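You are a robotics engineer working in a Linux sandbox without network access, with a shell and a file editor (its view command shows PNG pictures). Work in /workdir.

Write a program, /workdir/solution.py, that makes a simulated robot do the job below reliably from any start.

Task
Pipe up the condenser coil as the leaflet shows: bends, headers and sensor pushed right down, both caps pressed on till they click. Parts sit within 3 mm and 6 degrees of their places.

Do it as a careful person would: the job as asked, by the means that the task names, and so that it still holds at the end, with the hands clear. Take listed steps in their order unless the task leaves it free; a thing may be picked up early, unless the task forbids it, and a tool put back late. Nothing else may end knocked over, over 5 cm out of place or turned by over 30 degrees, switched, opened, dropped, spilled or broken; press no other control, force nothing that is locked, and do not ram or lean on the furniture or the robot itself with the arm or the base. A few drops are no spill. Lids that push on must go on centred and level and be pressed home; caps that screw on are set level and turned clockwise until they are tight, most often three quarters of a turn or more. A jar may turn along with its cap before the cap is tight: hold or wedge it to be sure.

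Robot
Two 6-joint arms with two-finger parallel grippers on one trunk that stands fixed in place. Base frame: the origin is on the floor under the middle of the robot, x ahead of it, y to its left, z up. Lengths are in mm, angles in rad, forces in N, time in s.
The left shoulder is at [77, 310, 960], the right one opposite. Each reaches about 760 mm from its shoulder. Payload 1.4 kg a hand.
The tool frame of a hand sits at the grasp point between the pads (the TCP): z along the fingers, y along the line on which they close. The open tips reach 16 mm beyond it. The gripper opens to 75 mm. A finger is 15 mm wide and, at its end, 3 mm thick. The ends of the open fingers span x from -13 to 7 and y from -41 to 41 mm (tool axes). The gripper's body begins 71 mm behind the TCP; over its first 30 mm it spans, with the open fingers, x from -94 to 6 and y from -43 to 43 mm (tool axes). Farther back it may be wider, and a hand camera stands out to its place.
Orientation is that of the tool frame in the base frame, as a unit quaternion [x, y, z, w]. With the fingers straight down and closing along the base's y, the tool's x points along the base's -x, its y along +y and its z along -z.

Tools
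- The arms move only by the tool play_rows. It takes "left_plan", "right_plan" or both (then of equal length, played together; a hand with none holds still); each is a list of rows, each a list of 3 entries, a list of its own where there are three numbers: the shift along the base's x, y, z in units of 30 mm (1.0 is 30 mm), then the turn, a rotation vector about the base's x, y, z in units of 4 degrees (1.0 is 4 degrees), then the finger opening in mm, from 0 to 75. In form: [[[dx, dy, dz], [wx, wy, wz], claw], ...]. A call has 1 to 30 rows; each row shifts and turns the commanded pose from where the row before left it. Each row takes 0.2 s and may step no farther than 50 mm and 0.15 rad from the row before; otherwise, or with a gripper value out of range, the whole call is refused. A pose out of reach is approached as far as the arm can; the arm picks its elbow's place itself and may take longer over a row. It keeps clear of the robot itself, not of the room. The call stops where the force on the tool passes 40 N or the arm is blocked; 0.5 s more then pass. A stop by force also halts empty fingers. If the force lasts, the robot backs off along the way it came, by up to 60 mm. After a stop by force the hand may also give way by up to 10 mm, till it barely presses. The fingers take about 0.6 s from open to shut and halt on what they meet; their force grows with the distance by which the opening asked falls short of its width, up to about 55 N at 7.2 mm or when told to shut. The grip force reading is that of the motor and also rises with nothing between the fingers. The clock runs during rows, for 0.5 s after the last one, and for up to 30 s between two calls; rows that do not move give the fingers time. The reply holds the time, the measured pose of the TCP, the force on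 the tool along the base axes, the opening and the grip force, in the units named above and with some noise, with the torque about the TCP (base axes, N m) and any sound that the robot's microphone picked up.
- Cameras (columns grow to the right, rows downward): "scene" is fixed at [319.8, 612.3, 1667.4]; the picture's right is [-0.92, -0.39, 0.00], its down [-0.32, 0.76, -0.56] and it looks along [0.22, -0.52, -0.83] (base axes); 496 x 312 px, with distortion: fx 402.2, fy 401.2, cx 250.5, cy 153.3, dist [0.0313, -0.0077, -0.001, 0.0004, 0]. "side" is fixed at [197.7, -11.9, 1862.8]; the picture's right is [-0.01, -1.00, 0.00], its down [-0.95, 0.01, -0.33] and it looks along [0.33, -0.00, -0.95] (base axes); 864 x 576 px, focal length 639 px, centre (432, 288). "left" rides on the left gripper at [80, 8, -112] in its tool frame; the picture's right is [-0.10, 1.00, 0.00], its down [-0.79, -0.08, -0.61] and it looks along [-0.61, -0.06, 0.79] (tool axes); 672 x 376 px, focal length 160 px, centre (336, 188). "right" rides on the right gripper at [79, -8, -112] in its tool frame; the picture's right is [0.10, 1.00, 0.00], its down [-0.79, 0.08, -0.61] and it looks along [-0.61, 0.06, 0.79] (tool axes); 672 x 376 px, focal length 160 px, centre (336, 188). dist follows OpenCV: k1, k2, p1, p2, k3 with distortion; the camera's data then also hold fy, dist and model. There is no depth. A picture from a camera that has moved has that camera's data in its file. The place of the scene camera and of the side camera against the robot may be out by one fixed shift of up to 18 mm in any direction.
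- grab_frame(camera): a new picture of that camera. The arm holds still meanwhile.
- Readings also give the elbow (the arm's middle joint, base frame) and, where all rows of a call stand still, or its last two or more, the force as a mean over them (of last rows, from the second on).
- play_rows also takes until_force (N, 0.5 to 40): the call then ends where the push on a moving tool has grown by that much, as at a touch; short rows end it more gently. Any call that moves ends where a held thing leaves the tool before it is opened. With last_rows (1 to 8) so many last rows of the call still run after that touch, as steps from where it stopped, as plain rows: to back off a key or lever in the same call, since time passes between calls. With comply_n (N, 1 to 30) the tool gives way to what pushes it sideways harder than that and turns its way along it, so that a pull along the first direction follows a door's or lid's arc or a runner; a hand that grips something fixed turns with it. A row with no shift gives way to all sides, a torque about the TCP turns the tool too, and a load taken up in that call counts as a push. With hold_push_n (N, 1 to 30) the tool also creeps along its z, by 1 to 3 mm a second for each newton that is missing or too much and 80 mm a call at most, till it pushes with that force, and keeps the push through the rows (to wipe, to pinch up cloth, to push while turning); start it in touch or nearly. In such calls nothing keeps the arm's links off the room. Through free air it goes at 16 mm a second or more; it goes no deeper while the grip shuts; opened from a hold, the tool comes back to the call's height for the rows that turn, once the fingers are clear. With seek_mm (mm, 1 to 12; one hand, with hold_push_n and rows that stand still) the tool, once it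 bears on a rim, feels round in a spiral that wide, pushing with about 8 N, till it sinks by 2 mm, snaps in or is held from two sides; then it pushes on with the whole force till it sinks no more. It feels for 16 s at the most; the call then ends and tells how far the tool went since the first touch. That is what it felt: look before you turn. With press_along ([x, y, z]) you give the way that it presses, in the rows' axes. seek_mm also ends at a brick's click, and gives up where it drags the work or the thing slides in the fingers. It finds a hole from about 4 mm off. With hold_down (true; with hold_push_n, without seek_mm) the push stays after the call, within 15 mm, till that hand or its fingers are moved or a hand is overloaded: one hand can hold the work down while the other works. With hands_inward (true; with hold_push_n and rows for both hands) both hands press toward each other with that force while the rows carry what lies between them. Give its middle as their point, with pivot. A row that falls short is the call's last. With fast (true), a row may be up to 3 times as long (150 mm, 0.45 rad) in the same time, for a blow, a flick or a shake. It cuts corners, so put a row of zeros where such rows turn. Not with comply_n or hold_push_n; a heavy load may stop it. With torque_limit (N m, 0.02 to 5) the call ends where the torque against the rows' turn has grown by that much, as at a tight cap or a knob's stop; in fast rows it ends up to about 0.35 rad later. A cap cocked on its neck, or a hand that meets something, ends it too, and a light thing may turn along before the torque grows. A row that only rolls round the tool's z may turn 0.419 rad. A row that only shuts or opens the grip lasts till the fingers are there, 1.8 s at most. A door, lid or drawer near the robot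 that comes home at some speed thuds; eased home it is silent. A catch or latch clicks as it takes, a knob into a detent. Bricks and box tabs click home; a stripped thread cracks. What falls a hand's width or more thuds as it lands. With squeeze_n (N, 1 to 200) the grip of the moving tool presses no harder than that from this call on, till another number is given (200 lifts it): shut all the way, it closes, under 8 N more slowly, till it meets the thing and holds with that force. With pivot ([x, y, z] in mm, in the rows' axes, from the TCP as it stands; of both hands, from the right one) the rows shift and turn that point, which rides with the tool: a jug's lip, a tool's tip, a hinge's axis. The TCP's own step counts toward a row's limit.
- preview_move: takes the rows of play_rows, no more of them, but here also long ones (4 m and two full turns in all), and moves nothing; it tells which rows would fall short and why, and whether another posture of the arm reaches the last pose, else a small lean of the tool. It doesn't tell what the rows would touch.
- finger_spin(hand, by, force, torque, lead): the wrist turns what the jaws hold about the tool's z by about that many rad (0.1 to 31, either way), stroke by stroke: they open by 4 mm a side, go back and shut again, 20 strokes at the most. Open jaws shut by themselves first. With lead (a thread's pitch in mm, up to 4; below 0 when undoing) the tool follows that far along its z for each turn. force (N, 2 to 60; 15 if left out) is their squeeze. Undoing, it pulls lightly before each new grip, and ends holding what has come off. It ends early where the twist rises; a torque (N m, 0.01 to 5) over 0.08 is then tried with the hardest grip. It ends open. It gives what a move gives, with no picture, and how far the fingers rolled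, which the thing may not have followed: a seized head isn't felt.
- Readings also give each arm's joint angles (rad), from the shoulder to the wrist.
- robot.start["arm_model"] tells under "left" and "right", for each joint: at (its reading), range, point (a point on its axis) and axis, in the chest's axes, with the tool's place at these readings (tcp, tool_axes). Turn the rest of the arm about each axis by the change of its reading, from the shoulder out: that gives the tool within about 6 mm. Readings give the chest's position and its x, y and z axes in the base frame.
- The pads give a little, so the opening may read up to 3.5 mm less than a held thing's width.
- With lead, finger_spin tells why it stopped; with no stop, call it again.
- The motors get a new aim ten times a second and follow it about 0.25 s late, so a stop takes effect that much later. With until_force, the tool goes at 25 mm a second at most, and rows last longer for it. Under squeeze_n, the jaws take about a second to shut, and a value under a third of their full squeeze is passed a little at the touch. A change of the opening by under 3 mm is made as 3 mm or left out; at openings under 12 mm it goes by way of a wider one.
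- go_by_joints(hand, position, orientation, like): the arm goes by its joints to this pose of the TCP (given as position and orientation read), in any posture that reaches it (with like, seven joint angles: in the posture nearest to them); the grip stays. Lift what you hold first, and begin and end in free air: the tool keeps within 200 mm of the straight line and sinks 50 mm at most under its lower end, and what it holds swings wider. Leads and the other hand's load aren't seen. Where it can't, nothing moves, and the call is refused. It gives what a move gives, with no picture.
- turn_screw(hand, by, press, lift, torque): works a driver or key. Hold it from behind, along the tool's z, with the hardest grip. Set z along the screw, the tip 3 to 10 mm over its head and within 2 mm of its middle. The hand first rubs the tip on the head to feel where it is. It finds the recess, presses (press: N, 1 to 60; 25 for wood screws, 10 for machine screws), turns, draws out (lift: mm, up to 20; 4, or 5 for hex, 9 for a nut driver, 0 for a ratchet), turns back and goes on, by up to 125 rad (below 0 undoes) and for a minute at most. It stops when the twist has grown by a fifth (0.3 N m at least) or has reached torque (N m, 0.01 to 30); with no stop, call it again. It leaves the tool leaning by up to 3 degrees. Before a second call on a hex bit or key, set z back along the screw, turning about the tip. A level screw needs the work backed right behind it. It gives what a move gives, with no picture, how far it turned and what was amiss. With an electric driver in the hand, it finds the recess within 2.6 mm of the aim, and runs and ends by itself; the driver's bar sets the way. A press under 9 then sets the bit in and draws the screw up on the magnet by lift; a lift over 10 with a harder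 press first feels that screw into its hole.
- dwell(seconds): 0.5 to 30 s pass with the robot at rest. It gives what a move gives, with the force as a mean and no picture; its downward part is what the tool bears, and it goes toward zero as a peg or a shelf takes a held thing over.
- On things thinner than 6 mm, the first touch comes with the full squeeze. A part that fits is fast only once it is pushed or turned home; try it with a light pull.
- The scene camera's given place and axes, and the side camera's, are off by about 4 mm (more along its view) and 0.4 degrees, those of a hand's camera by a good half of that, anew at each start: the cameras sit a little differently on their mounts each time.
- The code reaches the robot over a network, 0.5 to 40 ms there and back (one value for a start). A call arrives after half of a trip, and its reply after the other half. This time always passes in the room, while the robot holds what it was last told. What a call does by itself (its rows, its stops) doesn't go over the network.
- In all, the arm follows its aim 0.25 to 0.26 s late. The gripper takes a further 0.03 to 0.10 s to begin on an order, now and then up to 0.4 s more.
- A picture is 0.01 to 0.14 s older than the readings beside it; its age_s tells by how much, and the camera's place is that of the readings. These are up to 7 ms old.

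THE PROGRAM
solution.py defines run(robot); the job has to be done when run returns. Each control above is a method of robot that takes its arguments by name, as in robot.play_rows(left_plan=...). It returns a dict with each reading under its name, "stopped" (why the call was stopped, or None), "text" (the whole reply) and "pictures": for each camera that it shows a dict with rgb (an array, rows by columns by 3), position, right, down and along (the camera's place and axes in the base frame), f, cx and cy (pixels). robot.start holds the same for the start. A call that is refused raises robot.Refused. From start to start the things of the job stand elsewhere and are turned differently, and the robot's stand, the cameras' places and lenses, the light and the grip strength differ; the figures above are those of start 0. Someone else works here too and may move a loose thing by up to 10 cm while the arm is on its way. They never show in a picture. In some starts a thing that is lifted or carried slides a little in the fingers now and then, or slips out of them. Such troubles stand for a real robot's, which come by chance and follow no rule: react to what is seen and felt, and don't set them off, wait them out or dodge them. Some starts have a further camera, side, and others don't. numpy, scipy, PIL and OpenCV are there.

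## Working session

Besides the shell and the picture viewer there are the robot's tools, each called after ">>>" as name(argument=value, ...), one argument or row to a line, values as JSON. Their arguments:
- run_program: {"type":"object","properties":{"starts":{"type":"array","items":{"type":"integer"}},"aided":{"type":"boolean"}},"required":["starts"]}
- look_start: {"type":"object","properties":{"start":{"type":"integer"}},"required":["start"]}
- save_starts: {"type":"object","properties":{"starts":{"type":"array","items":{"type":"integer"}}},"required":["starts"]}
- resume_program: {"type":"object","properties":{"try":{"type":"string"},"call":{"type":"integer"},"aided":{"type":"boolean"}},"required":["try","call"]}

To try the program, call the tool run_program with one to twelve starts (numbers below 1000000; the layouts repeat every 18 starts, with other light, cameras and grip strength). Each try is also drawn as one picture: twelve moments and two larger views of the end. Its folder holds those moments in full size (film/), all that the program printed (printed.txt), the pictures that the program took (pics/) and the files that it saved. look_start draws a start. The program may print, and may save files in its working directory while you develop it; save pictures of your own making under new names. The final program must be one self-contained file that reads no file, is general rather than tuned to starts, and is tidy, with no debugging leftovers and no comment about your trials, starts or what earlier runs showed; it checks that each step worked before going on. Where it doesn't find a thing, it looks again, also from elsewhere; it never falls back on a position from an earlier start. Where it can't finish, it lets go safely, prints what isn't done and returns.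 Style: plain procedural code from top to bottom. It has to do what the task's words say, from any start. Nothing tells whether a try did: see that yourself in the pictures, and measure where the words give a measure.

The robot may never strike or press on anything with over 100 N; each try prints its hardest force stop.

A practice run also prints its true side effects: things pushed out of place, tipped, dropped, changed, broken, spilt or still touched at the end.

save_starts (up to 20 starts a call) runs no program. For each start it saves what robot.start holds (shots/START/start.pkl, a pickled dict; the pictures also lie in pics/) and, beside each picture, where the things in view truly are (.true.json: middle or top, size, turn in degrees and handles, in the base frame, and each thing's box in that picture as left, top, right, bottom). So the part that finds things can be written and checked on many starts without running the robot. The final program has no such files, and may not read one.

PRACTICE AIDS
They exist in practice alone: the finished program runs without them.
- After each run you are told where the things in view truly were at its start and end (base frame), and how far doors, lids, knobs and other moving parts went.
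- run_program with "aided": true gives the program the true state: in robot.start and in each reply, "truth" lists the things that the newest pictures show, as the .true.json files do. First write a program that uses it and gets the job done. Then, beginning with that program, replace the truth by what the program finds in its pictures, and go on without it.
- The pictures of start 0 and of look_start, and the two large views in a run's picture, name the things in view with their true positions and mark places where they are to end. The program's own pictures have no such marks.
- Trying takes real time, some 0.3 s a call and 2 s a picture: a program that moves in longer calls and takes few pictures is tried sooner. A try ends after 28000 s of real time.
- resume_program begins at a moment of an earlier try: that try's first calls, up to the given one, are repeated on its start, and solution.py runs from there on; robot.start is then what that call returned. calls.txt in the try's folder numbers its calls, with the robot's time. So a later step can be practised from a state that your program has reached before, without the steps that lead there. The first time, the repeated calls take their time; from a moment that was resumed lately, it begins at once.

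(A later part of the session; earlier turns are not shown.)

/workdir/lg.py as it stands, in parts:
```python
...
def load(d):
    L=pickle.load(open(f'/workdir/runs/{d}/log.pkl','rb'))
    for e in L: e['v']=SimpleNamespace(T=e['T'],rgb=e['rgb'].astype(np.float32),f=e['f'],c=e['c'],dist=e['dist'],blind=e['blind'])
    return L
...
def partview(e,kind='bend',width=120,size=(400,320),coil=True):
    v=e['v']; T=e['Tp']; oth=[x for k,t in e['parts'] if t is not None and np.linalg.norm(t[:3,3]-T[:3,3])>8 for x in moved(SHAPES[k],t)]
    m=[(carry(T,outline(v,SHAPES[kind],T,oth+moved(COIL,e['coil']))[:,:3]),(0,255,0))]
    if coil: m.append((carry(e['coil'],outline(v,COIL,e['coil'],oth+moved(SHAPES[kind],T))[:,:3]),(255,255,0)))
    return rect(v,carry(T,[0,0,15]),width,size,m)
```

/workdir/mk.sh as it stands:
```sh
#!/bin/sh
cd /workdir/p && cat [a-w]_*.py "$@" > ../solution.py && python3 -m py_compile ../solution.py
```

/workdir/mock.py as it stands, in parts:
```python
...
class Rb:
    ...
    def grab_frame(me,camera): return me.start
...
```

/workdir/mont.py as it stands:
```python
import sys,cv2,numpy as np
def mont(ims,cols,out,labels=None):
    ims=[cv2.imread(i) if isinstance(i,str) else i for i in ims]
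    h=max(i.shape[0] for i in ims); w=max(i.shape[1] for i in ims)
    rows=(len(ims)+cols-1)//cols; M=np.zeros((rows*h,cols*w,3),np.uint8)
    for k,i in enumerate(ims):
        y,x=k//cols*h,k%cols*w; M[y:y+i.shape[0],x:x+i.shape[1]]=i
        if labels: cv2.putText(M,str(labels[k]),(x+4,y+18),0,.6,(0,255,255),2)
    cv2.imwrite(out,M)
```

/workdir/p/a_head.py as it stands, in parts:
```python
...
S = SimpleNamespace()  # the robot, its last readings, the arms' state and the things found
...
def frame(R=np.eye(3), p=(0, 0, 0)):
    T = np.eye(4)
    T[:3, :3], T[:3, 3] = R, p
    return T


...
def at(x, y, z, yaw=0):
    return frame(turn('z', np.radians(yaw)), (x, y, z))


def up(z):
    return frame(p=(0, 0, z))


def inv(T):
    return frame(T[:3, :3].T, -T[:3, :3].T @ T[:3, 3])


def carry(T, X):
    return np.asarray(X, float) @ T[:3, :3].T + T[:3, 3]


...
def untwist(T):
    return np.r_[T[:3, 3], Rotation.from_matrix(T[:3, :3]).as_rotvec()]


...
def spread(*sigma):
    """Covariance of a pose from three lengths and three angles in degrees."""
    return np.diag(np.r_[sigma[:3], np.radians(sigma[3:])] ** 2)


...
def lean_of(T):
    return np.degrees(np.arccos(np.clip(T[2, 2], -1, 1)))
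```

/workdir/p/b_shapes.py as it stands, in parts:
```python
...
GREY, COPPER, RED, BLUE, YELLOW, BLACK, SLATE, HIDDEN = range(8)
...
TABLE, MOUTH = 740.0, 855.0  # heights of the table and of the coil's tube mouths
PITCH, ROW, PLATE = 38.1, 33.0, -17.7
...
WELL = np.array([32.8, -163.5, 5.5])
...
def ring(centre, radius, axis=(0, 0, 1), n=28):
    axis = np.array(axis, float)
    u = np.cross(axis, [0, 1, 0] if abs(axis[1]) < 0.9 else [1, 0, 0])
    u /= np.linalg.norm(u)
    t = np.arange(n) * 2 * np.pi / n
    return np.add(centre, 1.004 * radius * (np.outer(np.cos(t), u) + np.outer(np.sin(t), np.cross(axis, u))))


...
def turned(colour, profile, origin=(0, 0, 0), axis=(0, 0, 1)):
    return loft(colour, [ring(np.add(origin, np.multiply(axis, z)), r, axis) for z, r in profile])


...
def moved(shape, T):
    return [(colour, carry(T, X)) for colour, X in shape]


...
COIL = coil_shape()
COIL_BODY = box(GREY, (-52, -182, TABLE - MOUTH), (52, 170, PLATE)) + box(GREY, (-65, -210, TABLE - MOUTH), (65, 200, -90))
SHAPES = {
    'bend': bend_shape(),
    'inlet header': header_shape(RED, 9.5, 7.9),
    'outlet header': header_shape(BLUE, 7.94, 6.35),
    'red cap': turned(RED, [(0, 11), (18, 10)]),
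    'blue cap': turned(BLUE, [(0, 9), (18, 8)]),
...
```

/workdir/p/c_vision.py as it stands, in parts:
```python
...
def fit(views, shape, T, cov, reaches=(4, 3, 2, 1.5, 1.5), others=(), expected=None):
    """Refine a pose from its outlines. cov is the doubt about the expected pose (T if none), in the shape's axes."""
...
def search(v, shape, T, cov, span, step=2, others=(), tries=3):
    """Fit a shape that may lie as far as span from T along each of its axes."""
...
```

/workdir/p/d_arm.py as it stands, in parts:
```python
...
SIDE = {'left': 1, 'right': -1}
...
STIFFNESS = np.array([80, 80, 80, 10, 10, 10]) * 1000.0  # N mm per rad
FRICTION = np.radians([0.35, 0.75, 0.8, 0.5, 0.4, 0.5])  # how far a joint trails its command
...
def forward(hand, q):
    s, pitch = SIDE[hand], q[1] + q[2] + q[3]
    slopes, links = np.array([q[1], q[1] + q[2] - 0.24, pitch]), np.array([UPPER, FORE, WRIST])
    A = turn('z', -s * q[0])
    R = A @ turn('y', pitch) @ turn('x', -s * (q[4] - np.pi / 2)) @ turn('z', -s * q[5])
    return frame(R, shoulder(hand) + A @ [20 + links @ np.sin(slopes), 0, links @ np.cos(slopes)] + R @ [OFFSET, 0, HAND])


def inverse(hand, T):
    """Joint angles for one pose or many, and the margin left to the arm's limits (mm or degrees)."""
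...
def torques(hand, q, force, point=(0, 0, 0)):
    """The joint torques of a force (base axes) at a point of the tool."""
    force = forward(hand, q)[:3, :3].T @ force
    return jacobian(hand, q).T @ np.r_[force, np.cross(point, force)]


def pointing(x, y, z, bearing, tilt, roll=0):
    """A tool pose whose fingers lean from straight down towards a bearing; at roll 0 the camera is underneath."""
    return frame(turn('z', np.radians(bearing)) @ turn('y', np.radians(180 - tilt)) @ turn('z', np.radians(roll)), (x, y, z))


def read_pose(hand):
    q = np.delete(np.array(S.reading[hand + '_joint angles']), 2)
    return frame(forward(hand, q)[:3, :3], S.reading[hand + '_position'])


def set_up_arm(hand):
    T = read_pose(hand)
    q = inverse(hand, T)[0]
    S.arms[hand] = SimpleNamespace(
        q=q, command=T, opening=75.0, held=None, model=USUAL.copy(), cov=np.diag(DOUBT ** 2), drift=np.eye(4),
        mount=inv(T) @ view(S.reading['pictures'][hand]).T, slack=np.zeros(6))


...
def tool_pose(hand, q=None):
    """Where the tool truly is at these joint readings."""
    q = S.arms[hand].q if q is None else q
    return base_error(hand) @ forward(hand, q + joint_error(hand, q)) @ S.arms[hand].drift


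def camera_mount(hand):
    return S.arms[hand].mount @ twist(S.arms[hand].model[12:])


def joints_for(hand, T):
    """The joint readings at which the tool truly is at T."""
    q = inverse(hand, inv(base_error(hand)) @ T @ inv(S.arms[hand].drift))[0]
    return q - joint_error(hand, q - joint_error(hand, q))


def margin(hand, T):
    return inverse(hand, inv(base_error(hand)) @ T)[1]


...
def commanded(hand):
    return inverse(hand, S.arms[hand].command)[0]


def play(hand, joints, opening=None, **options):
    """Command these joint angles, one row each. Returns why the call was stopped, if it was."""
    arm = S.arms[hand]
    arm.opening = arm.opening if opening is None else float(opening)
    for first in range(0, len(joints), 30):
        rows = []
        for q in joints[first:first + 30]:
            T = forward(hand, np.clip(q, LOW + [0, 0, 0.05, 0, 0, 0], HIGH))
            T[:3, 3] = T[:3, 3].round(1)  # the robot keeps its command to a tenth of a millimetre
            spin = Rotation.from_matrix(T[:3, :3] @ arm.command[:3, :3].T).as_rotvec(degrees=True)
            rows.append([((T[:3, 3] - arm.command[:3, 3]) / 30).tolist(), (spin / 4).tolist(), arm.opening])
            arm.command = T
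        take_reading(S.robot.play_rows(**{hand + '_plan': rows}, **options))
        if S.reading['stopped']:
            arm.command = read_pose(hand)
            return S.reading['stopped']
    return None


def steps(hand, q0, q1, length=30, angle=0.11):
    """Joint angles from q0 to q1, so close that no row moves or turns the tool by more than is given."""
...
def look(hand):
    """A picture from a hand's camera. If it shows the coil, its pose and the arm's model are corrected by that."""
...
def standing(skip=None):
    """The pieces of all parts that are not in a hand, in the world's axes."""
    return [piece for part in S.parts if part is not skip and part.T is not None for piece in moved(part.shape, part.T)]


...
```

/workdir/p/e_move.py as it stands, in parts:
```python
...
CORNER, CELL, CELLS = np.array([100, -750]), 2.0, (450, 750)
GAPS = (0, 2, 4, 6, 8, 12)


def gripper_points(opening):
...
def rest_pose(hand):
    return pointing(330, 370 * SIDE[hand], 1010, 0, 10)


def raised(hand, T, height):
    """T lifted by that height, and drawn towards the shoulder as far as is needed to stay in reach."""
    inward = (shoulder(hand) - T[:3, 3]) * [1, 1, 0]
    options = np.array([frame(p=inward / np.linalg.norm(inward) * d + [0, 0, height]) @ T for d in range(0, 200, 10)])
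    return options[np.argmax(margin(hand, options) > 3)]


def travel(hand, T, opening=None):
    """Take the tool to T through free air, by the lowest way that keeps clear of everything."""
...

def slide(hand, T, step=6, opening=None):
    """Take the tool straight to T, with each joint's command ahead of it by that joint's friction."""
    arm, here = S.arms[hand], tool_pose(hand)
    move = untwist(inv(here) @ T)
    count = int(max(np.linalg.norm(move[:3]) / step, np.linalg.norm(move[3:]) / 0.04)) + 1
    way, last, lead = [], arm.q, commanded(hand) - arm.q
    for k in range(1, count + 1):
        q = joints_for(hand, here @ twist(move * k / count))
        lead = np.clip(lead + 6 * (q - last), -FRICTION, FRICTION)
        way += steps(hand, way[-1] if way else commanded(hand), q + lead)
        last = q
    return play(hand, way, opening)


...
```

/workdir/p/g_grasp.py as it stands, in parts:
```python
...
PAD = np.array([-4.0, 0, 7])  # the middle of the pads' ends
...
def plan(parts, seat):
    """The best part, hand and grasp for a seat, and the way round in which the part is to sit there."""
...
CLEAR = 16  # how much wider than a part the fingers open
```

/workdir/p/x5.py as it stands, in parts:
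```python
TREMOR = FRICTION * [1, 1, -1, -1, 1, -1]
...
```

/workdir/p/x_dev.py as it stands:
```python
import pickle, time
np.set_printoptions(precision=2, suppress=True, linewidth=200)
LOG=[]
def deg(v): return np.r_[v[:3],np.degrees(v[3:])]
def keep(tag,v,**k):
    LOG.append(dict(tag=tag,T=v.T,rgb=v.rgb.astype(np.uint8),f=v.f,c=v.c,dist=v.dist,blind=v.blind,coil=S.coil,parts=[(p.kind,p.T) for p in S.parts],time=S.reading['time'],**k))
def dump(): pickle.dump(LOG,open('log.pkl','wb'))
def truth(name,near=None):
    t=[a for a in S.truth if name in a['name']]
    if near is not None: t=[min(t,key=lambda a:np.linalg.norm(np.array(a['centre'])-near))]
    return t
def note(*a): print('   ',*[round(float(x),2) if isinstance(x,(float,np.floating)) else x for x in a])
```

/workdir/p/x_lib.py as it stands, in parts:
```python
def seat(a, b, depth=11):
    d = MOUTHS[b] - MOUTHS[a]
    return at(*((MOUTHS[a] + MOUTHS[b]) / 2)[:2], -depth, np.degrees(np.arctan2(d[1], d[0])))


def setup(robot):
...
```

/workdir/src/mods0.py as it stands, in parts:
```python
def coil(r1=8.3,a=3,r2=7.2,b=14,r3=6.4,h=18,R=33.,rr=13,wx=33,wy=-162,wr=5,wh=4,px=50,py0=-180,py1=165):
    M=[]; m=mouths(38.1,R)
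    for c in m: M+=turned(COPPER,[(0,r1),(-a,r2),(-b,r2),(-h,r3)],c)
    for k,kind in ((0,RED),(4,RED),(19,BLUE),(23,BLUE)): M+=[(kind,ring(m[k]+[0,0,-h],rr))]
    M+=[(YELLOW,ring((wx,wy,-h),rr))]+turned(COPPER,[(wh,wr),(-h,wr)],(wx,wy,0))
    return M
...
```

```bash
cd /workdir && head -22 runs/017_start2/printed.txt | cut -c1-220
```

```text
plain
at [ 3.53  1.26 -0.33] [-1.3 -1.3  0.2]
F6 [ 3.14 -1.34 -1.45] rot [-0.   -0.48  0.2 ] F [1.8 1.3 4.9] c-q [-0.07  2.31  1.52  4.25  0.01 -0.04] 51.5
F10 [ 1.37 -0.78 -2.98] rot [-0.09 -0.14 -0.08] F [-1.6 -1.6  8.2] c-q [-0.03  3.84  2.4   7.11  0.05 -0.2 ] 83.9
F11 [ 1.69 -1.62 -2.88] rot [-0.09 -0.13  0.2 ] F [0.5 0.1 9.6] c-q [-0.08  4.24  2.67  7.84 -0.01 -0.04] 92.5
F12 [ 1.39 -2.7  -3.58] rot [ 0.02 -0.08  0.18] F [ 0.2  0.6 12.7] c-q [-0.12  4.63  2.75  8.72  0.06 -0.09] 100.0
F13 [8.76 0.32 2.42] rot [-0.07 -2.13  0.28] F [ 0.2 -0.1 -1.1] c-q [0. 0. 0. 0. 0. 0.] 0.0 stopped in row 2 (left hand): the arm was blocked (hand on something outside); the commanded pose is now the measured one
until
at [ 3.96  0.4  -0.05] [0.5 0.1 0.9]
F6 [ 2.95 -0.97 -1.55] rot [-0.1  -0.47  0.42] F [-0.9 -0.4  4.3] c-q [-0.13  2.37  1.17  4.68 -0.02  0.  ] 50.9
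F10 [ 1.75 -0.55 -2.38] rot [-0.2  -0.18  0.41] F [2.1 0.2 8.1] c-q [-0.09  3.93  2.16  7.44 -0.03  0.04] 84.1
F11 [ 0.96  0.39 -2.77] rot [-0.33 -0.3   0.26] F [2.5 0.5 9.6] c-q [-0.05  4.4   2.08  8.57 -0.06 -0.01] 92.0
F12 [9.05 1.31 2.81] rot [-0.17 -2.18  0.49] F [ 0.9  0.3 -1.3] c-q [0. 0. 0. 0. 0. 0.] 0.0 stopped in row 2 (left hand): the arm was blocked (hand on something outside); the commanded pose is now the measured one
hold
at [2.74 1.52 2.2 ] [ 1.3 -0.2  0. ]
F6 [-0.   -1.25 -1.62] rot [0.   0.25 0.1 ] F [-2.  -0.4  7.4] c-q [-0.03  2.14  1.39  4.    0.1  -0.01] 47.7
F10 [-1.43  0.49 -2.57] rot [-0.06  0.71  0.  ] F [-1.8 -0.5 13.7] c-q [0.06 3.56 2.72 6.38 0.23 0.07] 80.9
F11 [-1.97  0.78 -2.89] rot [-0.07  0.88 -0.03] F [-4.1 -0.8 13.6] c-q [0.08 3.9  3.1  6.88 0.26 0.09] 88.9
F12 [-2.05  1.33 -3.3 ] rot [-0.12  0.88 -0.1 ] F [-1.7 -0.4 15.5] c-q [0.1  4.24 3.37 7.68 0.26 0.06] 97.2
F13 [-3.08  1.33 -3.81] rot [-0.11  0.99 -0.09] F [-4.1 -1.6 15.6] c-q [0.15 4.71 3.39 8.47 0.31 0.1 ] 104.5
F14 [-3.08  0.92 -4.  ] rot [-0.11  0.99 -0.1 ] F [-2.7 -1.  16.7] c-q [0.1  5.09 3.61 9.27 0.3  0.07] 112.7
F16 [4.45 1.11 1.44] rot [ 0.02 -0.55  0.1 ] F [ 1.   0.3 -0.8] c-q [0. 0. 0. 0. 0. 0.] 0.0 stopped in row 3 (left hand): the arm was blocked (hand on something outside); the commanded pose is now the measured one
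```

```bash
cd /workdir && python3 - <<'E'
s=open('p/e_move.py').read()
s=s[:s.index("def slide(hand")]
s+='''def trembling(way, first, last):
    sizes = np.linspace(first, last, len(way))
    return [q + (-1) ** k * size * TREMOR for k, (q, size) in enumerate(zip(way, sizes))]


def glide(hand, T, step=3, force=0, point=(0, 0, 0)):
    """A short straight move. A tremor that fades at its end keeps the joints from sticking short of T.

    With a force, each joint is commanded as far ahead as it will yield when that point of the tool presses down.
    """
    arm = S.arms[hand]
    arm.slack = np.zeros(6)
    goal = joints_for(hand, T)
    goal = goal + torques(hand, goal, [0, 0, -force], point) / STIFFNESS
    way = steps(hand, commanded(hand), goal, step, 0.04)
    stopped = play(hand, trembling(way + [goal] * 14, 1.6, 0.6) + [goal] if len(way) < 4 else
                   trembling(way[len(way) % 2:], 1.3, 1.6) + trembling([goal] * 14, 1.6, 0.6) + [goal])
    arm.slack = np.zeros(6)
    return stopped


def miss(hand, T, point):
    return carry(tool_pose(hand), point) - carry(T, point)


def settle(hand, T, point, within=1.5, tries=4, trust=0.9):
    """Glide to T in free air. Where the arm comes to rest is taken for its command, which cancels its sag."""
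    arm = S.arms[hand]
    for attempt in range(tries):
        glide(hand, T)
        arm.command = forward(hand, arm.q * trust + commanded(hand) * (1 - trust))
        trust = trust / (1 + trust * 0.7)
        note('settle', miss(hand, T, point))
        if np.linalg.norm(miss(hand, T, point) * [1, 1, 0.6]) < within:
            return True
    return False


def set_fingers(hand, opening, **options):
    play(hand, [commanded(hand)] * 2, opening, **options)
    return S.reading[hand + '_width']


'''
s=s.replace("GAPS = (0, 2, 4, 6, 8, 12)\n","GAPS = (0, 2, 4, 6, 8, 12)\nTREMOR = FRICTION * [1, 1, -1, -1, 1, -1]\n")
open('p/e_move.py','w').write(s)
s=open('p/d_arm.py').read()
s=s.replace("""            T[:3, 3] = T[:3, 3].round(1)  # the robot keeps its command to a tenth of a millimetre
""","""            T[:3, 3] = arm.command[:3, 3] + (T[:3, 3] - arm.command[:3, 3]).round(1)  # as the robot rounds it
""")
open('p/d_arm.py','w').write(s)
E
cat > p/x6.py <<'E'
KEY={'bend':'coil bend','inlet header':'inlet','outlet header':'outlet','red cap':'red','blue cap':'blue','sensor':'yellow'}
def tell(tag,kind,near):
    S.truth=S.robot.grab_frame(camera='scene')['truth']
    if not truth(KEY[kind]): S.truth=S.robot.grab_frame(camera='side')['truth']
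    if not truth(KEY[kind]): return
    t=truth(KEY[kind], near - S.off)[0]; print('  ',tag, 'TRUTH',kind, t['centre'], t['yaw'], t['tilt'], t['foot_top_z'])
def sounds(): return [l for l in S.reading['text'].split('\n') if not l.startswith(('left','right','chest','time','truth','stops so'))]
def part_pose(hand): return tool_pose(hand) @ camera_mount(hand) @ S.arms[hand].held.grip
def do(kind,seat_,mouth,forces=(),off=(0,0)):
    parts=[p for p in S.parts if p.kind==kind and not p.done]; o=plan(parts,seat_)
    if not o: print('NO PLAN',kind); return
    hand,part,g=o.hand,o.part,o.grasp; arm=S.arms[hand]
    print('PLAN',kind,hand,round(o.merit),'tilt',round(180-lean_of(g.T)),'cant',round(np.degrees(np.arcsin(g.T[2,1]))),g.T[:3,3],g.width)
    travel(hand, raised(hand,part.T@g.T,35), g.width+(30 if kind=='sensor' else CLEAR))
    v = look(hand); f = search(v, part.shape, part.T, spread(8, 8, 1, .3, .3, 4), (14, 14, 0), others=standing(part)); keep('pre', v, Tp=f.T,kind=kind)
    note('found', v.anchored, f.score, f.count, deg(untwist(inv(part.T) @ f.T))); part.T = f.T
    settle(hand, up(22)@part.T @ g.T, PAD, 3); settle(hand, part.T @ g.T, PAD, 1.5,trust=.5)
    v = look(hand); f = fit([v], part.shape, part.T, spread(1.5, 1.5, 1, .3, .3, 1), others=standing(part)); keep('pre2', v, Tp=f.T,kind=kind)
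    note('found', v.anchored, f.score, f.count, deg(untwist(inv(part.T) @ f.T))); part.T = f.T
    err=inv(tool_pose(hand))@part.T@frame(p=carry(g.T,PAD)); w=set_fingers(hand,0); note('grasp err',w, err[:3,3]-PAD)
    part.grip = inv(camera_mount(hand)) @ frame(p=(0,-err[1,3],0))@ inv(tool_pose(hand)) @ part.T; arm.held = part; part.T = None
    glide(hand, up(25) @ tool_pose(hand))
    depth=mouth-o.target[2,3]
    def goal(z): return at(*off,z+depth)@o.target @ inv(part.grip) @ inv(camera_mount(hand))
    def show(tag): P=part_pose(hand); note(tag,P[:3,3]-(up(depth)@o.target)[:3,3],np.degrees(P[:2,2]),np.array(S.reading[hand+'_contact_force']),*sounds())
    def regrip():
        v = look(hand); f = fit([v], part.shape, v.T @ part.grip, spread(1, 1, 1, 2, 2, 2), others=standing()+moved(COIL,S.coil)); keep('held', v, Tp=f.T,kind=kind)
        note('held', v.anchored, deg(untwist(arm.drift))[:3], f.score, f.count, deg(untwist(inv(v.T @ part.grip) @ f.T))); part.grip = inv(v.T) @ f.T
    travel(hand, goal(30)); regrip()
    foot = (camera_mount(hand) @ part.grip)[:3, 3]
    settle(hand,goal(16),foot,3); settle(hand,goal(5),foot,1.2,trust=.5)
    for k in range(4):
        regrip(); m=miss(hand,goal(5),foot); show('hover')
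        if np.hypot(*m[:2])<1.2: break
        settle(hand,goal(5),foot,1.,trust=.4)
    tell('hover',kind,seat_[:3,3])
    glide(hand,goal(-6),1.5); show('sunk')
    glide(hand,goal(-depth-2),1.5); show('down'); tell('down',kind,seat_[:3,3])
    z=part_pose(hand)[2,3]-mouth; lever=abs(torques(hand,arm.q,[0,0,-1],foot)[3]); note('lever',lever)
    for F in forces:
        if F*lever>1400: break
        st=glide(hand,goal(z),8,F,foot); show('F%d'%F)
        if st: break
    if forces:
        tell('pushed',kind,seat_[:3,3]); keep('in',look(hand),Tp=part_pose(hand),kind=kind)
        if 'cap' in kind:
          for F in (16,20,25,30):
            g0=joints_for(hand,goal(z)); ld=torques(hand,g0,[0,0,-1],foot)/STIFFNESS; base=g0+ld*1200/lever
            play(hand,steps(hand,commanded(hand),base,10)); way=steps(hand,base,g0+ld*F,140,.4)
            play(hand,way+way[-2::-1]+[base],fast=True); show('thrust%d %d'%(F,len(way))); tell('thrust',kind,seat_[:3,3])
            if any('click' in x for x in sounds()): break
        glide(hand,goal(part_pose(hand)[2,3]-mouth),8); show('relaxed')
    part.T=part_pose(hand); part.done=True; set_fingers(hand,g.width+CLEAR-4); arm.held=None; glide(hand,up(25)@tool_pose(hand)); tell('free',kind,seat_[:3,3])
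    v=look(hand); f=fit([v],part.shape,part.T,spread(1,1,4,3,3,1),others=standing(part)+moved(COIL,S.coil)); keep('free',v,Tp=f.T,kind=kind); part.T=f.T
    note('seen',f.score,f.count,f.T[:3,3]-(up(depth)@o.target)[:3,3],np.degrees(f.T[:2,2]))
    travel(hand,rest_pose(hand)); return part
def run(robot):
  setup(robot)
  try:
    H={}
    for kind,pair,r in (('inlet header',(0,4),9.5),('outlet header',(19,23),8)): H[kind]=do(kind,S.coil@seat(*pair,14),MOUTH)
    for (kind,h),pair in zip((('red cap','inlet header'),('blue cap','outlet header')),((0,4),(19,23))):
        if H[h]: T=at(*carry(S.coil@seat(*pair,14),(0,0,96-14))); do(kind,T,T[2,3]+14,(2,4,6,8,10,12)); tell('end',h,T[:3,3])
    do('sensor',S.coil@at(*WELL)@up(-24),MOUTH+WELL[2],(2,4,6,8))
  finally: dump()
E
./mk.sh x_dev.py x_lib.py x6.py
```

```text
(no output)
```

>>> run_program(
  starts=[2],
  aided=true,
)

```text
start 2: the program ran to its end; ended at 560 s after 213 calls; force stops 0; side effects: none; picture: runs/018_start2/film.png
truly, at the start (base frame, mm): copper coil bend middle [467.0, 172.0, 766.0], turned 3.0 degrees; copper coil bend middle [469.0, 130.0, 766.0], turned 3.0 degrees; copper coil bend middle [471.0, 88.0, 766.0], turned 3.0 degrees; copper coil bend middle [473.0, 46.0, 766.0], turned 3.0 degrees; copper coil bend middle [475.0, 4.0, 766.0], turned 3.0 degrees; copper coil bend middle [477.0, -38.0, 766.0], turned 3.0 degrees; copper coil bend middle [479.0, -80.0, 766.0], turned 3.0 degrees; copper coil bend middle [482.0, -122.0, 766.0], turned 3.0 degrees; copper coil bend middle [484.0, -164.0, 766.0], turned 3.0 degrees; copper coil bend middle [486.0, -206.0, 766.0], turned 3.0 degrees; inlet header middle [666.0, 281.0, 793.0], turned 3.0 degrees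; outlet header middle [682.0, -258.0, 793.0], turned 0.0 degrees; yellow coil sensor middle [540.0, -254.0, 767.0], turned -176.0 degrees; red header cap middle [705.0, 344.0, 749.0], turned -115.0 degrees; blue header cap middle [666.0, -418.0, 749.0], turned 157.0 degrees
truly, at the end (base frame, mm): copper coil bend middle [467.0, 172.0, 766.0], turned 3.0 degrees; copper coil bend middle [469.0, 130.0, 766.0], turned 3.0 degrees; copper coil bend middle [471.0, 88.0, 766.0], turned 3.0 degrees; copper coil bend middle [473.0, 46.0, 766.0], turned 3.0 degrees; copper coil bend middle [475.0, 4.0, 766.0], turned 3.0 degrees; copper coil bend middle [477.0, -38.0, 766.0], turned 3.0 degrees; copper coil bend middle [479.0, -80.0, 766.0], turned 3.0 degrees; copper coil bend middle [482.0, -122.0, 766.0], turned 3.0 degrees; copper coil bend middle [484.0, -164.0, 766.0], turned 3.0 degrees; copper coil bend middle [486.0, -206.0, 766.0], turned 3.0 degrees; inlet header middle [688.0, 67.0, 889.0], turned -90.0 degrees; outlet header middle [622.0, -48.0, 889.0], turned 90.0 degrees; yellow coil sensor middle [685.0, -167.0, 862.0], turned 69.0 degrees; red header cap middle [688.0, 67.0, 931.0], turned -149.0 degrees; blue header cap middle [622.0, -48.0, 931.0], turned 139.0 degrees; sensor holder block middle [620.0, -345.0, 747.0], turned -90.0 degrees
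-2.63   0.15 -17.04] [ 0.83 -0.06] [3.5 1.9 8. ]
   pushed TRUTH blue cap [620.0, -48.0, 932.0] 140.0 1 [922.0, 941.0]
    thrust16 1 [ -3.15   0.33 -15.04] [-0.08 -0.51] [1.5 1.  5.7] heard: snap
   thrust TRUTH blue cap [619.0, -48.0, 931.0] 140.0 1 [921.0, 940.0]
    thrust20 1 [ -2.72   0.99 -15.62] [-0.34 -0.45] [1.4 0.7 8.9]
   thrust TRUTH blue cap [619.0, -48.0, 931.0] 140.0 2 [921.0, 940.0]
    thrust25 2 [ -1.39  -1.11 -15.93] [0.52 0.12] [-5.8 -1.1  5.1]
   thrust TRUTH blue cap [619.0, -48.0, 931.0] 140.0 1 [921.0, 940.0]
    thrust30 2 [ -3.48  -3.31 -15.69] [0.61 0.11] [-2.5  0.8  8.9]
   thrust TRUTH blue cap [616.0, -48.0, 931.0] 140.0 4 [921.0, 940.0]
    relaxed [ -1.48   0.36 -12.83] [0.28 0.4 ] [ 0.  -0.9  0.6]
   free TRUTH blue cap [622.0, -48.0, 931.0] 139.0 0 [922.0, 940.0]
    seen 0.76 56 [ -1.38  -0.18 -13.4 ] [ 1.01 -0.38]
   end TRUTH outlet header [622.0, -48.0, 889.0] 90.0 0 [841.0, 937.0]
PLAN sensor right 110 tilt 46 cant 0 [ 0.82  9.39 42.27] 16
    found True 0.9 95 [-1.   -9.   -0.17  0.01 -0.02  0.01]
    settle [ 1.13 -0.88  6.26]
    settle [-2.67 -0.01 -4.25]
    settle [ 0.41 -0.4   0.87]
    settle [-1.52  0.49 -0.42]
    settle [2.34 0.89 3.  ]
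    settle [2.37 0.39 0.71]
    settle [-1.82 -0.01 -2.02]
    found False 0.76 90 [-0.01 -1.12  1.79  0.03 -0.04  0.02]
    grasp err 14.5 [-3.65 -2.35 -1.72]
    held True [-0.2   0.05 -0.45] 0.7 49 [ 0.03 -0.08 -0.57  0.32 -0.44  0.02]
    settle [ 0.21 -0.06  0.27]
    settle [ 0.06 -0.13 -4.58]
    settle [-1.08 -0.16 -1.79]
    settle [-1.46  0.38 -0.9 ]
    settle [-0.92  0.45 -0.36]
    held True [ 0.24 -0.27  0.11] 0.67 44 [ 0.01 -0.11 -0.11  0.23 -0.11  0.01]
    hover [-0.86 -0.6   3.91] [ 0.3  -0.07] [3.6 1.2 0.2]
   hover TRUTH sensor [678.0, -164.0, 890.0] 95.0 0 [863.0, 917.0]
    sunk [ 3.31 -0.95 -0.29] [-0.98 -0.07] [4.  0.8 2.5]
    down [  6.19  -1.9  -18.9 ] [-1.35 -0.13] [ 0.3 -0.1  0.4]
   down TRUTH sensor [684.0, -167.0, 868.0] 94.0 1 [841.0, 895.0]
    lever 158.27
    F2 [  5.31  -1.78 -21.25] [-0.97 -0.31] [ 4.1 -0.1 -2. ]
    F4 [  5.51  -1.58 -24.98] [-0.85 -0.48] [5.2 0.3 1.7]
    F6 [  5.05  -1.42 -26.39] [-0.75 -0.25] [6.9 1.7 3.6]
    F8 [  3.14  -1.92 -28.33] [-0.34 -0.42] [-1.7 -1.6  2.8]
   pushed TRUTH sensor [684.0, -167.0, 862.0] 95.0 1 [835.0, 889.0]
    relaxed [  6.41  -1.67 -23.51] [-1.63 -0.11] [-5.8 -1.8 -1.5]
   free TRUTH sensor [685.0, -167.0, 862.0] 95.0 0 [835.0, 889.0]
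    seen 0.93 99 [  6.41  -2.73 -24.94] [ 0.03 -1.55]
```

```bash
cd /workdir && cat runs/018_start2/printed.txt | cut -c1-200 | head -150
```

```text
left True [-0.08  0.02  0.54 -1.49 -0.05 -0.42] [ 1.53 -3.02 -0.87  0.06 -1.06  0.06] [-1.77  1.    1.19 -0.03 -0.04  0.03]
right True [ 0.08 -0.09  0.55  1.17 -0.79  0.45] [10.9  -4.42  0.7   0.06 -0.92  0.09] [-0.89 -0.22 -0.5   0.05 -0.08 -0.04]
PLAN inlet header left 85 tilt 60 cant 0 [-8.27 -9.18 85.6 ] 15.8
    found True 0.64 495 [ 0.97  4.21  1.18  0.3  -0.15 -0.76]
    settle [ 0.14 -0.37  0.56]
    settle [-0.44 -0.16  1.51]
    found False 0.71 633 [-0.33 -0.01  0.42  0.16  0.01 -0.17]
    grasp err 14.8 [1.06 0.1  0.83]
    held True [-0.13 -0.15 -0.08] 0.79 689 [-0.55  0.12  0.06 -0.39  0.1  -0.16]
    settle [ -8.7    2.23 -12.77]
    settle [-0.56  3.47 -7.99]
    settle [2.86 0.38 0.58]
    settle [-0.81  0.44 -3.72]
    settle [ 0.8   0.84 -0.35]
    held True [ 0.46 -1.01  0.36] 0.81 676 [ 0.17  0.46 -0.02  0.28 -0.09  0.1 ]
    hover [-0.19 -1.13  3.39] [-0.26  0.05] [ 5.  -1.3 -1.4]
   hover TRUTH inlet header [686.0, 66.0, 904.0] -89.0 0 [856.0, 953.0]
    sunk [ 1.71 -0.96 -3.07] [-0.63  0.16] [-1.8  0.1 -1.8]
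    down [  1.35  -2.69 -10.37] [-0.74  0.16] [ 0.   0.1 -1.1]
   down TRUTH inlet header [688.0, 66.0, 891.0] -90.0 0 [843.0, 940.0]
    lever 180.0
   free TRUTH inlet header [688.0, 66.0, 889.0] -90.0 0 [841.0, 937.0]
    seen 0.67 500 [  2.03  -1.44 -12.06] [-1.42  0.58]
PLAN outlet header right 94 tilt 48 cant 0 [-8.    5.81 87.94] 12.7
    found False 0.68 425 [ 3.33  1.39  1.3  -0.08 -0.38  0.6 ]
    settle [-0.42 -0.51 -0.25]
    settle [-0.65  0.17 -0.76]
    found True 0.7 536 [-0.12  0.24  0.05 -0.14 -0.11  0.29]
    grasp err 11.7 [-1.32  0.51 -1.08]
    held True [ 0.35 -0.27 -0.18] 0.76 507 [-0.17  1.23  0.21  0.25 -0.32 -0.09]
    settle [ -6.31  -3.05 -12.  ]
    settle [2.58 0.25 6.22]
    settle [-1.59 -0.26 -5.61]
    settle [-0.47  0.4  -1.57]
    settle [-1.19 -0.75 -2.55]
    settle [ 0.91 -1.07  2.12]
    settle [ 0.92  0.3  -0.57]
    held True [ 0.27 -0.39  0.04] 0.74 477 [ 0.25 -0.25  0.32 -0.37 -0.21  0.41]
    hover [ 1.33 -0.05  5.02] [-0.5  -0.22] [ 1.4  1.2 -0.9]
    settle [0.73 0.64 1.27]
    settle [-0.65 -0.83 -1.74]
    settle [ 1.1   1.33 -1.56]
    settle [-2.06 -1.27 -4.35]
    held True [0.03 0.19 0.29] 0.73 427 [ 0.14 -0.18 -0.12 -0.02 -0.03  0.15]
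    hover [-2.05 -0.32  0.94] [0.38 0.22] [-6.6 -1.5 -3.4]
    settle [-0.73 -0.9  -3.64]
    settle [2.85 0.97 2.46]
    settle [-0.36  0.29  2.19]
    settle [-2.43 -1.08 -0.81]
    held True [0.22 0.86 0.52] 0.75 456 [ 0.11 -0.19  0.12 -0.16 -0.13  0.08]
    hover [-3.54 -0.32  4.26] [ 0.37 -0.01] [-8.8 -2.9 -4.2]
    settle [ 0.34  0.1  -2.17]
    settle [ 3.12  2.32 10.82]
    settle [-0.36  0.12  1.63]
    settle [-1.65 -0.65 -2.66]
    held True [ 0.37 -0.08  0.27] 0.75 443 [ 0.2  -0.37 -0.13 -0.24 -0.01  0.17]
    hover [-1.37 -1.51  2.51] [0.06 0.14] [ 4.5  2.  -0.7]
    settle [-0.23  0.26  4.19]
    settle [-1.56 -1.69 -3.32]
    settle [ 0.25 -0.24  0.15]
   hover TRUTH outlet header [621.0, -49.0, 907.0] 90.0 1 [858.0, 956.0]
    sunk [ 0.86  1.46 -3.3 ] [-0.53 -0.19] [-0.5 -0.3 -0.8]
    down [  1.99   1.4  -13.8 ] [-0.38 -0.38] [-2.3 -1.4 -1.8]
   down TRUTH outlet header [622.0, -48.0, 889.0] 90.0 0 [841.0, 937.0]
    lever 142.13
   free TRUTH outlet header [622.0, -48.0, 889.0] 90.0 0 [841.0, 937.0]
    seen 0.75 338 [  1.66   1.76 -12.97] [-0.73 -0.97]
PLAN red cap left 80 tilt 54 cant 0 [ 7.19 -8.57 16.83] 22
    found False 0.97 97 [-2.2   2.21  0.37 -0.01 -0.02 -0.08]
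    settle [ 4.48 -2.94 19.89]
    settle [0.38 0.5  1.71]
    settle [ 0.98 -1.33 -0.05]
    settle [ 0.76  0.07 -0.41]
    found False 0.7 61 [-2.   -0.6   0.56  0.   -0.02  0.01]
    grasp err 20.4 [-0.78  2.18 -0.63]
    held True [ 0.18 -0.29 -0.03] 0.7 47 [-0.57 -0.3  -0.19  0.17 -0.19  0.03]
    settle [-1.79 -1.05  1.51]
    settle [ 0.73  1.82 -3.8 ]
    settle [ 0.33 -0.23 -0.81]
    held True [-0.33  0.84 -0.18] 0.72 41 [-0.21  0.1  -0.07  0.12  0.01 -0.01]
    hover [0.82 0.66 4.52] [0.11 0.07] [-4.3  1.8 -1.4]
   hover TRUTH red cap [686.0, 69.0, 949.0] -150.0 0 [940.0, 958.0]
    sunk [ -2.02  -0.1  -10.2 ] [ 0.73 -0.2 ] [-0.4 -1.1  0.1]
    down [  4.14  -0.61 -12.74] [-0.99  0.42] [ 0.4 -0.9  0.1]
   down TRUTH red cap [689.0, 67.0, 932.0] -150.0 1 [922.0, 941.0]
    lever 180.03
    F2 [  0.84   0.25 -12.8 ] [-0.   -0.04] [ 5.4 -2.2  2.7]
    F4 [  0.23   0.09 -14.43] [ 0.12 -0.03] [-4.2  1.3  2.3]
    F6 [  0.05  -0.93 -14.62] [ 0.03 -0.1 ] [ 6.2 -2.2  6.6]
   pushed TRUTH red cap [686.0, 67.0, 932.0] -150.0 1 [922.0, 941.0]
    thrust16 1 [  2.99   2.49 -14.64] [ 0.55 -0.1 ] [-7.   3.   5.1] heard: snap
   thrust TRUTH red cap [686.0, 67.0, 931.0] -150.0 1 [921.0, 940.0]
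    thrust20 2 [  1.64  -0.07 -14.72] [-0.19  0.05] [ 0.7 -1.2  8.3]
   thrust TRUTH red cap [686.0, 67.0, 931.0] -150.0 2 [921.0, 940.0]
    thrust25 2 [  1.29   1.21 -14.42] [-0.45  0.18] [ 2.3 -1.4  7.8]
   thrust TRUTH red cap [685.0, 67.0, 931.0] -150.0 2 [921.0, 940.0]
    thrust30 2 [ -2.54  -2.4  -14.89] [-0.43 -0.16] [-3.5 -0.3  6.5]
   thrust TRUTH red cap [682.0, 67.0, 931.0] -149.0 4 [921.0, 941.0]
    relaxed [  0.61   0.04 -12.21] [-0.37  0.04] [ 0.6 -0.2  0.4]
   free TRUTH red cap [688.0, 67.0, 931.0] -149.0 0 [922.0, 940.0]
    seen 0.93 80 [  0.68  -0.2  -13.85] [ 0.37 -0.33]
   end TRUTH inlet header [688.0, 67.0, 889.0] -90.0 0 [841.0, 937.0]
PLAN blue cap right 107 tilt 44 cant 0 [ 5.14  7.34 18.59] 18
    found True 0.88 69 [-1.22 -4.84  0.63  0.   -0.    0.05]
    settle [0.72 2.65 6.01]
    settle [ 1.71 -0.13  2.78]
    settle [ 1.68 -0.28 -0.66]
    settle [-0.45  0.91  0.96]
    found False 1.0 76 [-0.02 -0.55  1.62 -0.01  0.01  0.  ]
    grasp err 17.2 [-0.62 -0.71  0.45]
    held True [-0.23 -0.21  0.07] 0.68 52 [-0.09  0.28 -1.02 -0.05  0.   -0.01]
    settle [-0.65  0.26 -3.05]
    settle [1.29 0.8  2.78]
    settle [-0.38 -1.81  2.26]
    settle [1.45 0.13 4.51]
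    settle [-0.27 -1.09 -2.75]
    held True [-0.4  -0.16 -0.08] 0.81 56 [ 0.11 -0.02 -0.36  0.2   0.22 -0.03]
    hover [-0.24 -1.21  2.39] [0.17 0.51] [-5.9 -3.2 -3.2]
    settle [ 0.19  1.59 -2.7 ]
    settle [ 0.93 -0.59 -1.21]
    settle [ 0.17  0.37 -0.38]
    held True [-0.    0.34  0.25] 0.79 53 [ 0.07  0.04 -0.46 -0.14  0.2  -0.01]
    hover [-0.18  0.46  4.13] [-0.19  0.02] [3.4 2.2 1.5]
   hover TRUTH blue cap [621.0, -48.0, 949.0] 140.0 0 [940.0, 959.0]
    sunk [ 0.2  0.5 -4. ] [-0.07 -0.18] [-4.9 -1.  -1.5]
    down [ -0.72   0.44 -12.75] [-0.21 -0.25] [1.9 1.1 1.4]
   down TRUTH blue cap [620.0, -49.0, 933.0] 140.0 1 [924.0, 942.0]
    lever 148.55
    F2 [ -2.14   0.55 -15.03] [ 0.58 -0.09] [-3.6 -1.9 -1.1]
    F4 [  0.12   0.14 -15.82] [ 0.2  -0.05] [2.8 1.2 3.7]
    F6 [ -1.8   -0.56 -16.31] [ 0.51 -0.04] [1.4 2.  4.4]
    F8 [ -2.63   0.15 -17.04] [ 0.83 -0.06] [3.5 1.9 8. ]
   pushed TRUTH blue cap [620.0, -48.0, 932.0] 140.0 1 [922.0, 941.0]
    thrust16 1 [ -3.15   0.33 -15.04] [-0.08 -0.51] [1.5 1.  5.7] heard: snap
   thrust TRUTH blue cap [619.0, -48.0, 931.0] 140.0 1 [921.0, 940.0]
    thrust20 1 [ -2.72   0.99 -15.62] [-0.34 -0.45] [1.4 0.7 8.9]
   thrust TRUTH blue cap [619.0, -48.0, 931.0] 140.0 2 [921.0, 940.0]
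    thrust25 2 [ -1.39  -1.11 -15.93] [0.52 0.12] [-5.8 -1.1  5.1]
   thrust TRUTH blue cap [619.0, -48.0, 931.0] 140.0 1 [921.0, 940.0]
    thrust30 2 [ -3.48  -3.31 -15.69] [0.61 0.11] [-2.5  0.8  8.9]
   thrust TRUTH blue cap [616.0, -48.0, 931.0] 140.0 4 [921.0, 940.0]
    relaxed [ -1.48   0.36 -12.83] [0.28 0.4 ] [ 0.  -0.9  0.6]
   free TRUTH blue cap [622.0, -48.0, 931.0] 139.0 0 [922.0, 940.0]
    seen 0.76 56 [ -1.38  -0.18 -13.4 ] [ 1.01 -0.38]
   end TRUTH outlet header [622.0, -48.0, 889.0] 90.0 0 [841.0, 937.0]
PLAN sensor right 110 tilt 46 cant 0 [ 0.82  9.39 42.27] 16
    found True 0.9 95 [-1.   -9.   -0.17  0.01 -0.02  0.01]
    settle [ 1.13 -0.88  6.26]
    settle [-2.67 -0.01 -4.25]
    settle [ 0.41 -0.4   0.87]
```

```bash
cd /workdir && cat > t1.py <<'E'
from lg import *
L=load('018_start2'); E=[e for e in L if e.get('kind')=='sensor']; print([e['tag'] for e in E]); print(L[0]['coil'])
mont([partview(e,'sensor',110,(500,450)) for e in E],3,'v/a.png',[e['tag'] for e in E])
E
python3 t1.py
```

```text
['pre', 'pre2', 'held', 'held', 'in', 'free']
[[  1.    -0.     0.   661.39]
 [  0.     1.    -0.    -0.41]
 [ -0.     0.     1.   855.  ]
 [  0.     0.     0.     1.  ]]
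```

View /workdir/v/a.png

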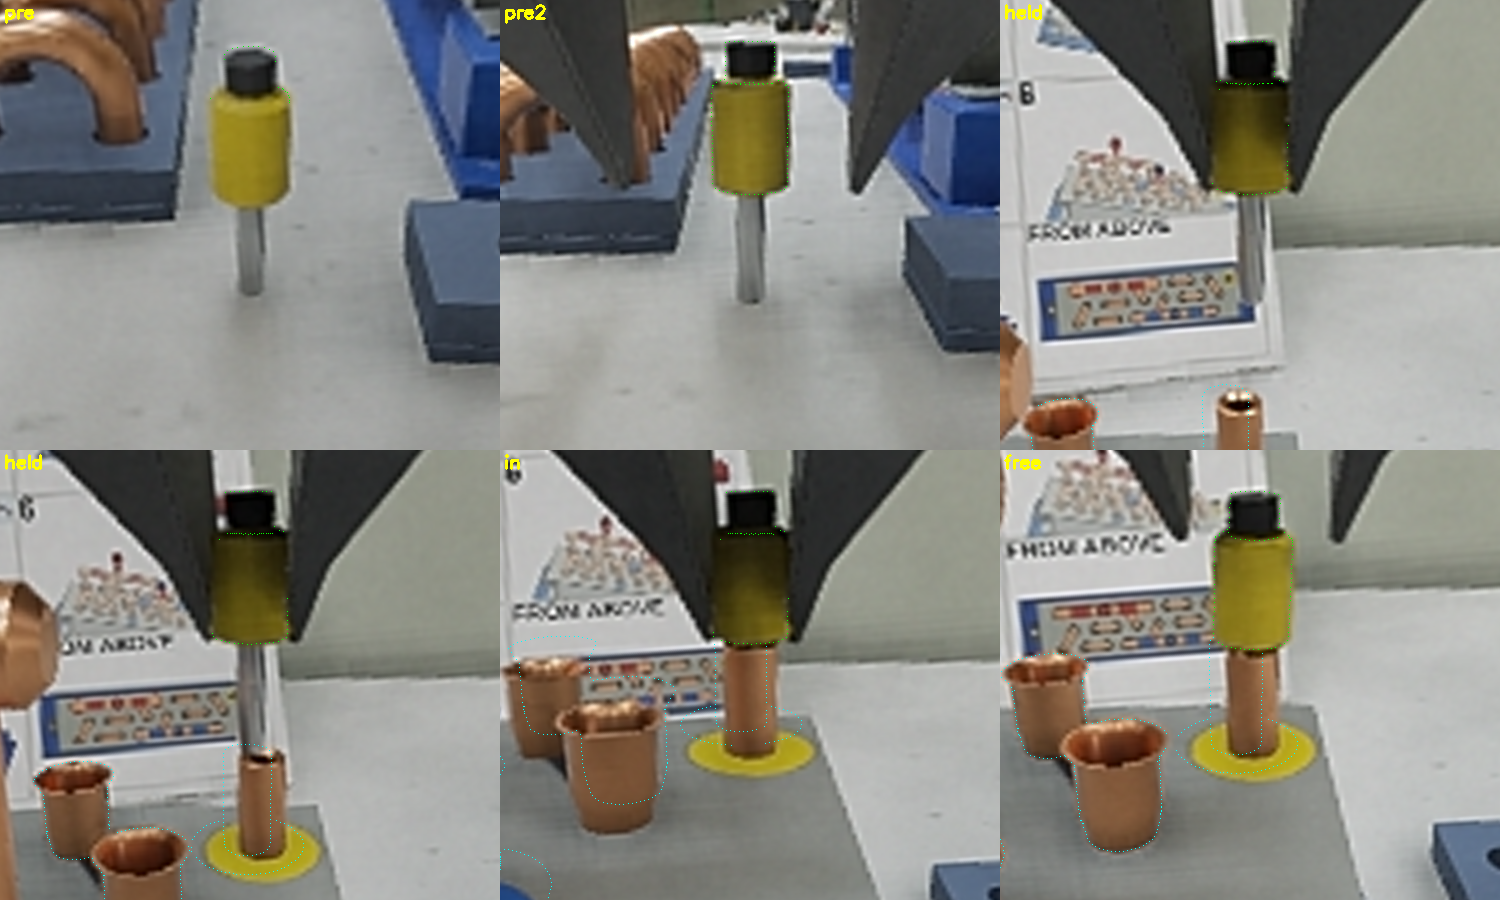

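```bash
cd /workdir && cat > t1.py <<'E'
from lg import *
import os
TUB=[p for p in COIL if np.linalg.norm(p[1].mean(0)[:2]-WELL[:2])>15]
def wellshape(r,R,top): return [(YELLOW,ring((0,0,PLATE),R))]+turned(COPPER,[(top,r),(PLATE,r)])
for d in ['018_start2','011_start17','010_start0','008_start0']:
    L=load(d); V=[]
    for e in L:
        v=e['v']; oth=[x for k,t in e['parts'] if t is not None for x in moved(SHAPES[k],t)]
        if e.get('kind')=='sensor' and e['tag'] in('in','free'): continue
        f=fit([v],TUB,e['coil'],spread(2,2,2,.5,.5,.5),(3,2,1.5,1.5),oth)
        if f.score<.7 or f.count<200: continue
        W=inv(f.T); v.T=W@v.T; v.blind=moved(v.blind+oth,W)
        if np.linalg.norm(v.T[:3,3]-WELL)<330: V.append(v)
    for r,R,top in ((5.5,13.3,5.5),(5.5,12,4),(5,12,4),(5,11.5,4),(5.5,12.5,4.5),(5,12.5,3)):
        f=fit(V,wellshape(r,R,top),at(31,-166,0),spread(3,3,.01,.01,.01,.01),(4,3,2,1.5,1.5,1,1),TUB+COIL_BODY[:0])
        print(d,len(V),r,R,top,f.T[:3,3],round(f.score,2),f.count)
E
python3 t1.py
```

```text
018_start2 17 5.5 13.3 5.5 [  30.05 -166.97   -0.  ] 0.95 1125
018_start2 17 5.5 12 4 [  30.78 -167.06    0.  ] 0.63 688
018_start2 17 5 12 4 [  30.   -166.84    0.  ] 0.78 836
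018_start2 17 5 11.5 4 [  30.17 -166.87    0.  ] 0.84 867
018_start2 17 5.5 12.5 4.5 [  30.62 -167.03    0.  ] 0.75 850
018_start2 17 5 12.5 3 [  29.74 -166.79    0.  ] 0.79 839
011_start17 21 5.5 13.3 5.5 [  30.08 -167.01    0.  ] 0.88 1103
011_start17 21 5.5 12 4 [  30.32 -167.09    0.  ] 0.68 783
011_start17 21 5 12 4 [  30.17 -167.1     0.  ] 0.71 811
011_start17 21 5 11.5 4 [  30.18 -167.11    0.  ] 0.86 956
011_start17 21 5.5 12.5 4.5 [  30.24 -167.07    0.  ] 0.78 929
011_start17 21 5 12.5 3 [  30.07 -167.06    0.  ] 0.74 855
010_start0 16 5.5 13.3 5.5 [  29.86 -166.91   -0.  ] 0.97 1048
010_start0 16 5.5 12 4 [  29.89 -167.      0.  ] 0.86 847
010_start0 16 5 12 4 [  29.86 -166.97    0.  ] 0.89 876
010_start0 16 5 11.5 4 [  30.29 -167.14    0.  ] 0.85 804
010_start0 16 5.5 12.5 4.5 [  29.77 -166.92    0.  ] 0.93 960
010_start0 16 5 12.5 3 [  29.92 -166.98    0.  ] 0.87 861
008_start0 24 5.5 13.3 5.5 [  29.99 -166.87    0.  ] 0.92 1205
008_start0 24 5.5 12 4 [  30.21 -166.96   -0.  ] 0.78 892
008_start0 24 5 12 4 [  30.03 -166.83   -0.  ] 0.89 1032
008_start0 24 5 11.5 4 [  29.97 -166.85   -0.  ] 0.87 963
008_start0 24 5.5 12.5 4.5 [  30.06 -166.97   -0.  ] 0.86 1030
008_start0 24 5 12.5 3 [  30.04 -166.81    0.  ] 0.89 1054
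```

```bash
cd /workdir && sed -i 's/^WELL = .*/WELL = np.array([30.0, -166.9, 5.5])/' p/b_shapes.py && cat > p/x5.py <<'E'
def run(robot):
    S.robot, S.reading, S.arms, S.parts, S.fixtures = robot, robot.start, {}, [], []
    for hand in SIDE: set_up_arm(hand)
    S.coil=at(650,20,MOUTH); rng=np.random.default_rng(0)
    for hand in SIDE: travel(hand,rest_pose(hand))
    for hand,T in (('right',pointing(620,-50,950,25,48)),('left',pointing(630,100,950,-20,48)),('left',pointing(470,200,830,-10,25))):
        arm=S.arms[hand]; travel(hand,T); Q=inverse(hand,T)[0]; print(hand,margin(hand,T))
        def err(): return np.degrees(arm.q-Q), read_pose(hand)[:3,3]-T[:3,3]
        D=[]
        for sg in (1,-1,1,-1):
            a=Q+sg*np.radians(2.5); play(hand,steps(hand,commanded(hand),a,20)+[a]+steps(hand,a,Q,8)); D.append(sg*err()[0])
        print('friction',np.mean(D,0))
        P1=np.array([1,1,-1,-1,1,-1]); P2=np.array([1,1,1,1,1,1]); P3=np.array([1,1,-1,1,-1,1])
        for name,amps,rep,pat in (('1.6 x1',np.linspace(1.6,.6,14),1,P1),('2.6 x1',np.linspace(2.6,.6,20),1,P1),('2.6 x1 P3',np.linspace(2.6,.6,20),1,P3),('2.0 x1 P2',np.linspace(2,.4,20),1,P2),('1.8 x2',np.linspace(1.8,.5,11),2,P1),('1.6 x2 P2',np.linspace(1.6,.5,11),2,P2)):
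            E=[]
            for k in range(8):
                a=Q+rng.choice([-1,1],6)*np.radians(2.2)
                play(hand,steps(hand,commanded(hand),a,40)+[a]+steps(hand,a,Q,40)+[Q+(-1)**i*a*FRICTION*pat for i,a in enumerate(amps) for _ in range(rep)]+[Q])
                E.append(np.r_[err()])
            E=np.array(E); print(name.ljust(10),'std',E.std(0),'mean',E.mean(0)[6:])
        travel(hand,rest_pose(hand))
E
./mk.sh x_dev.py x5.py
```

```text
(no output)
```

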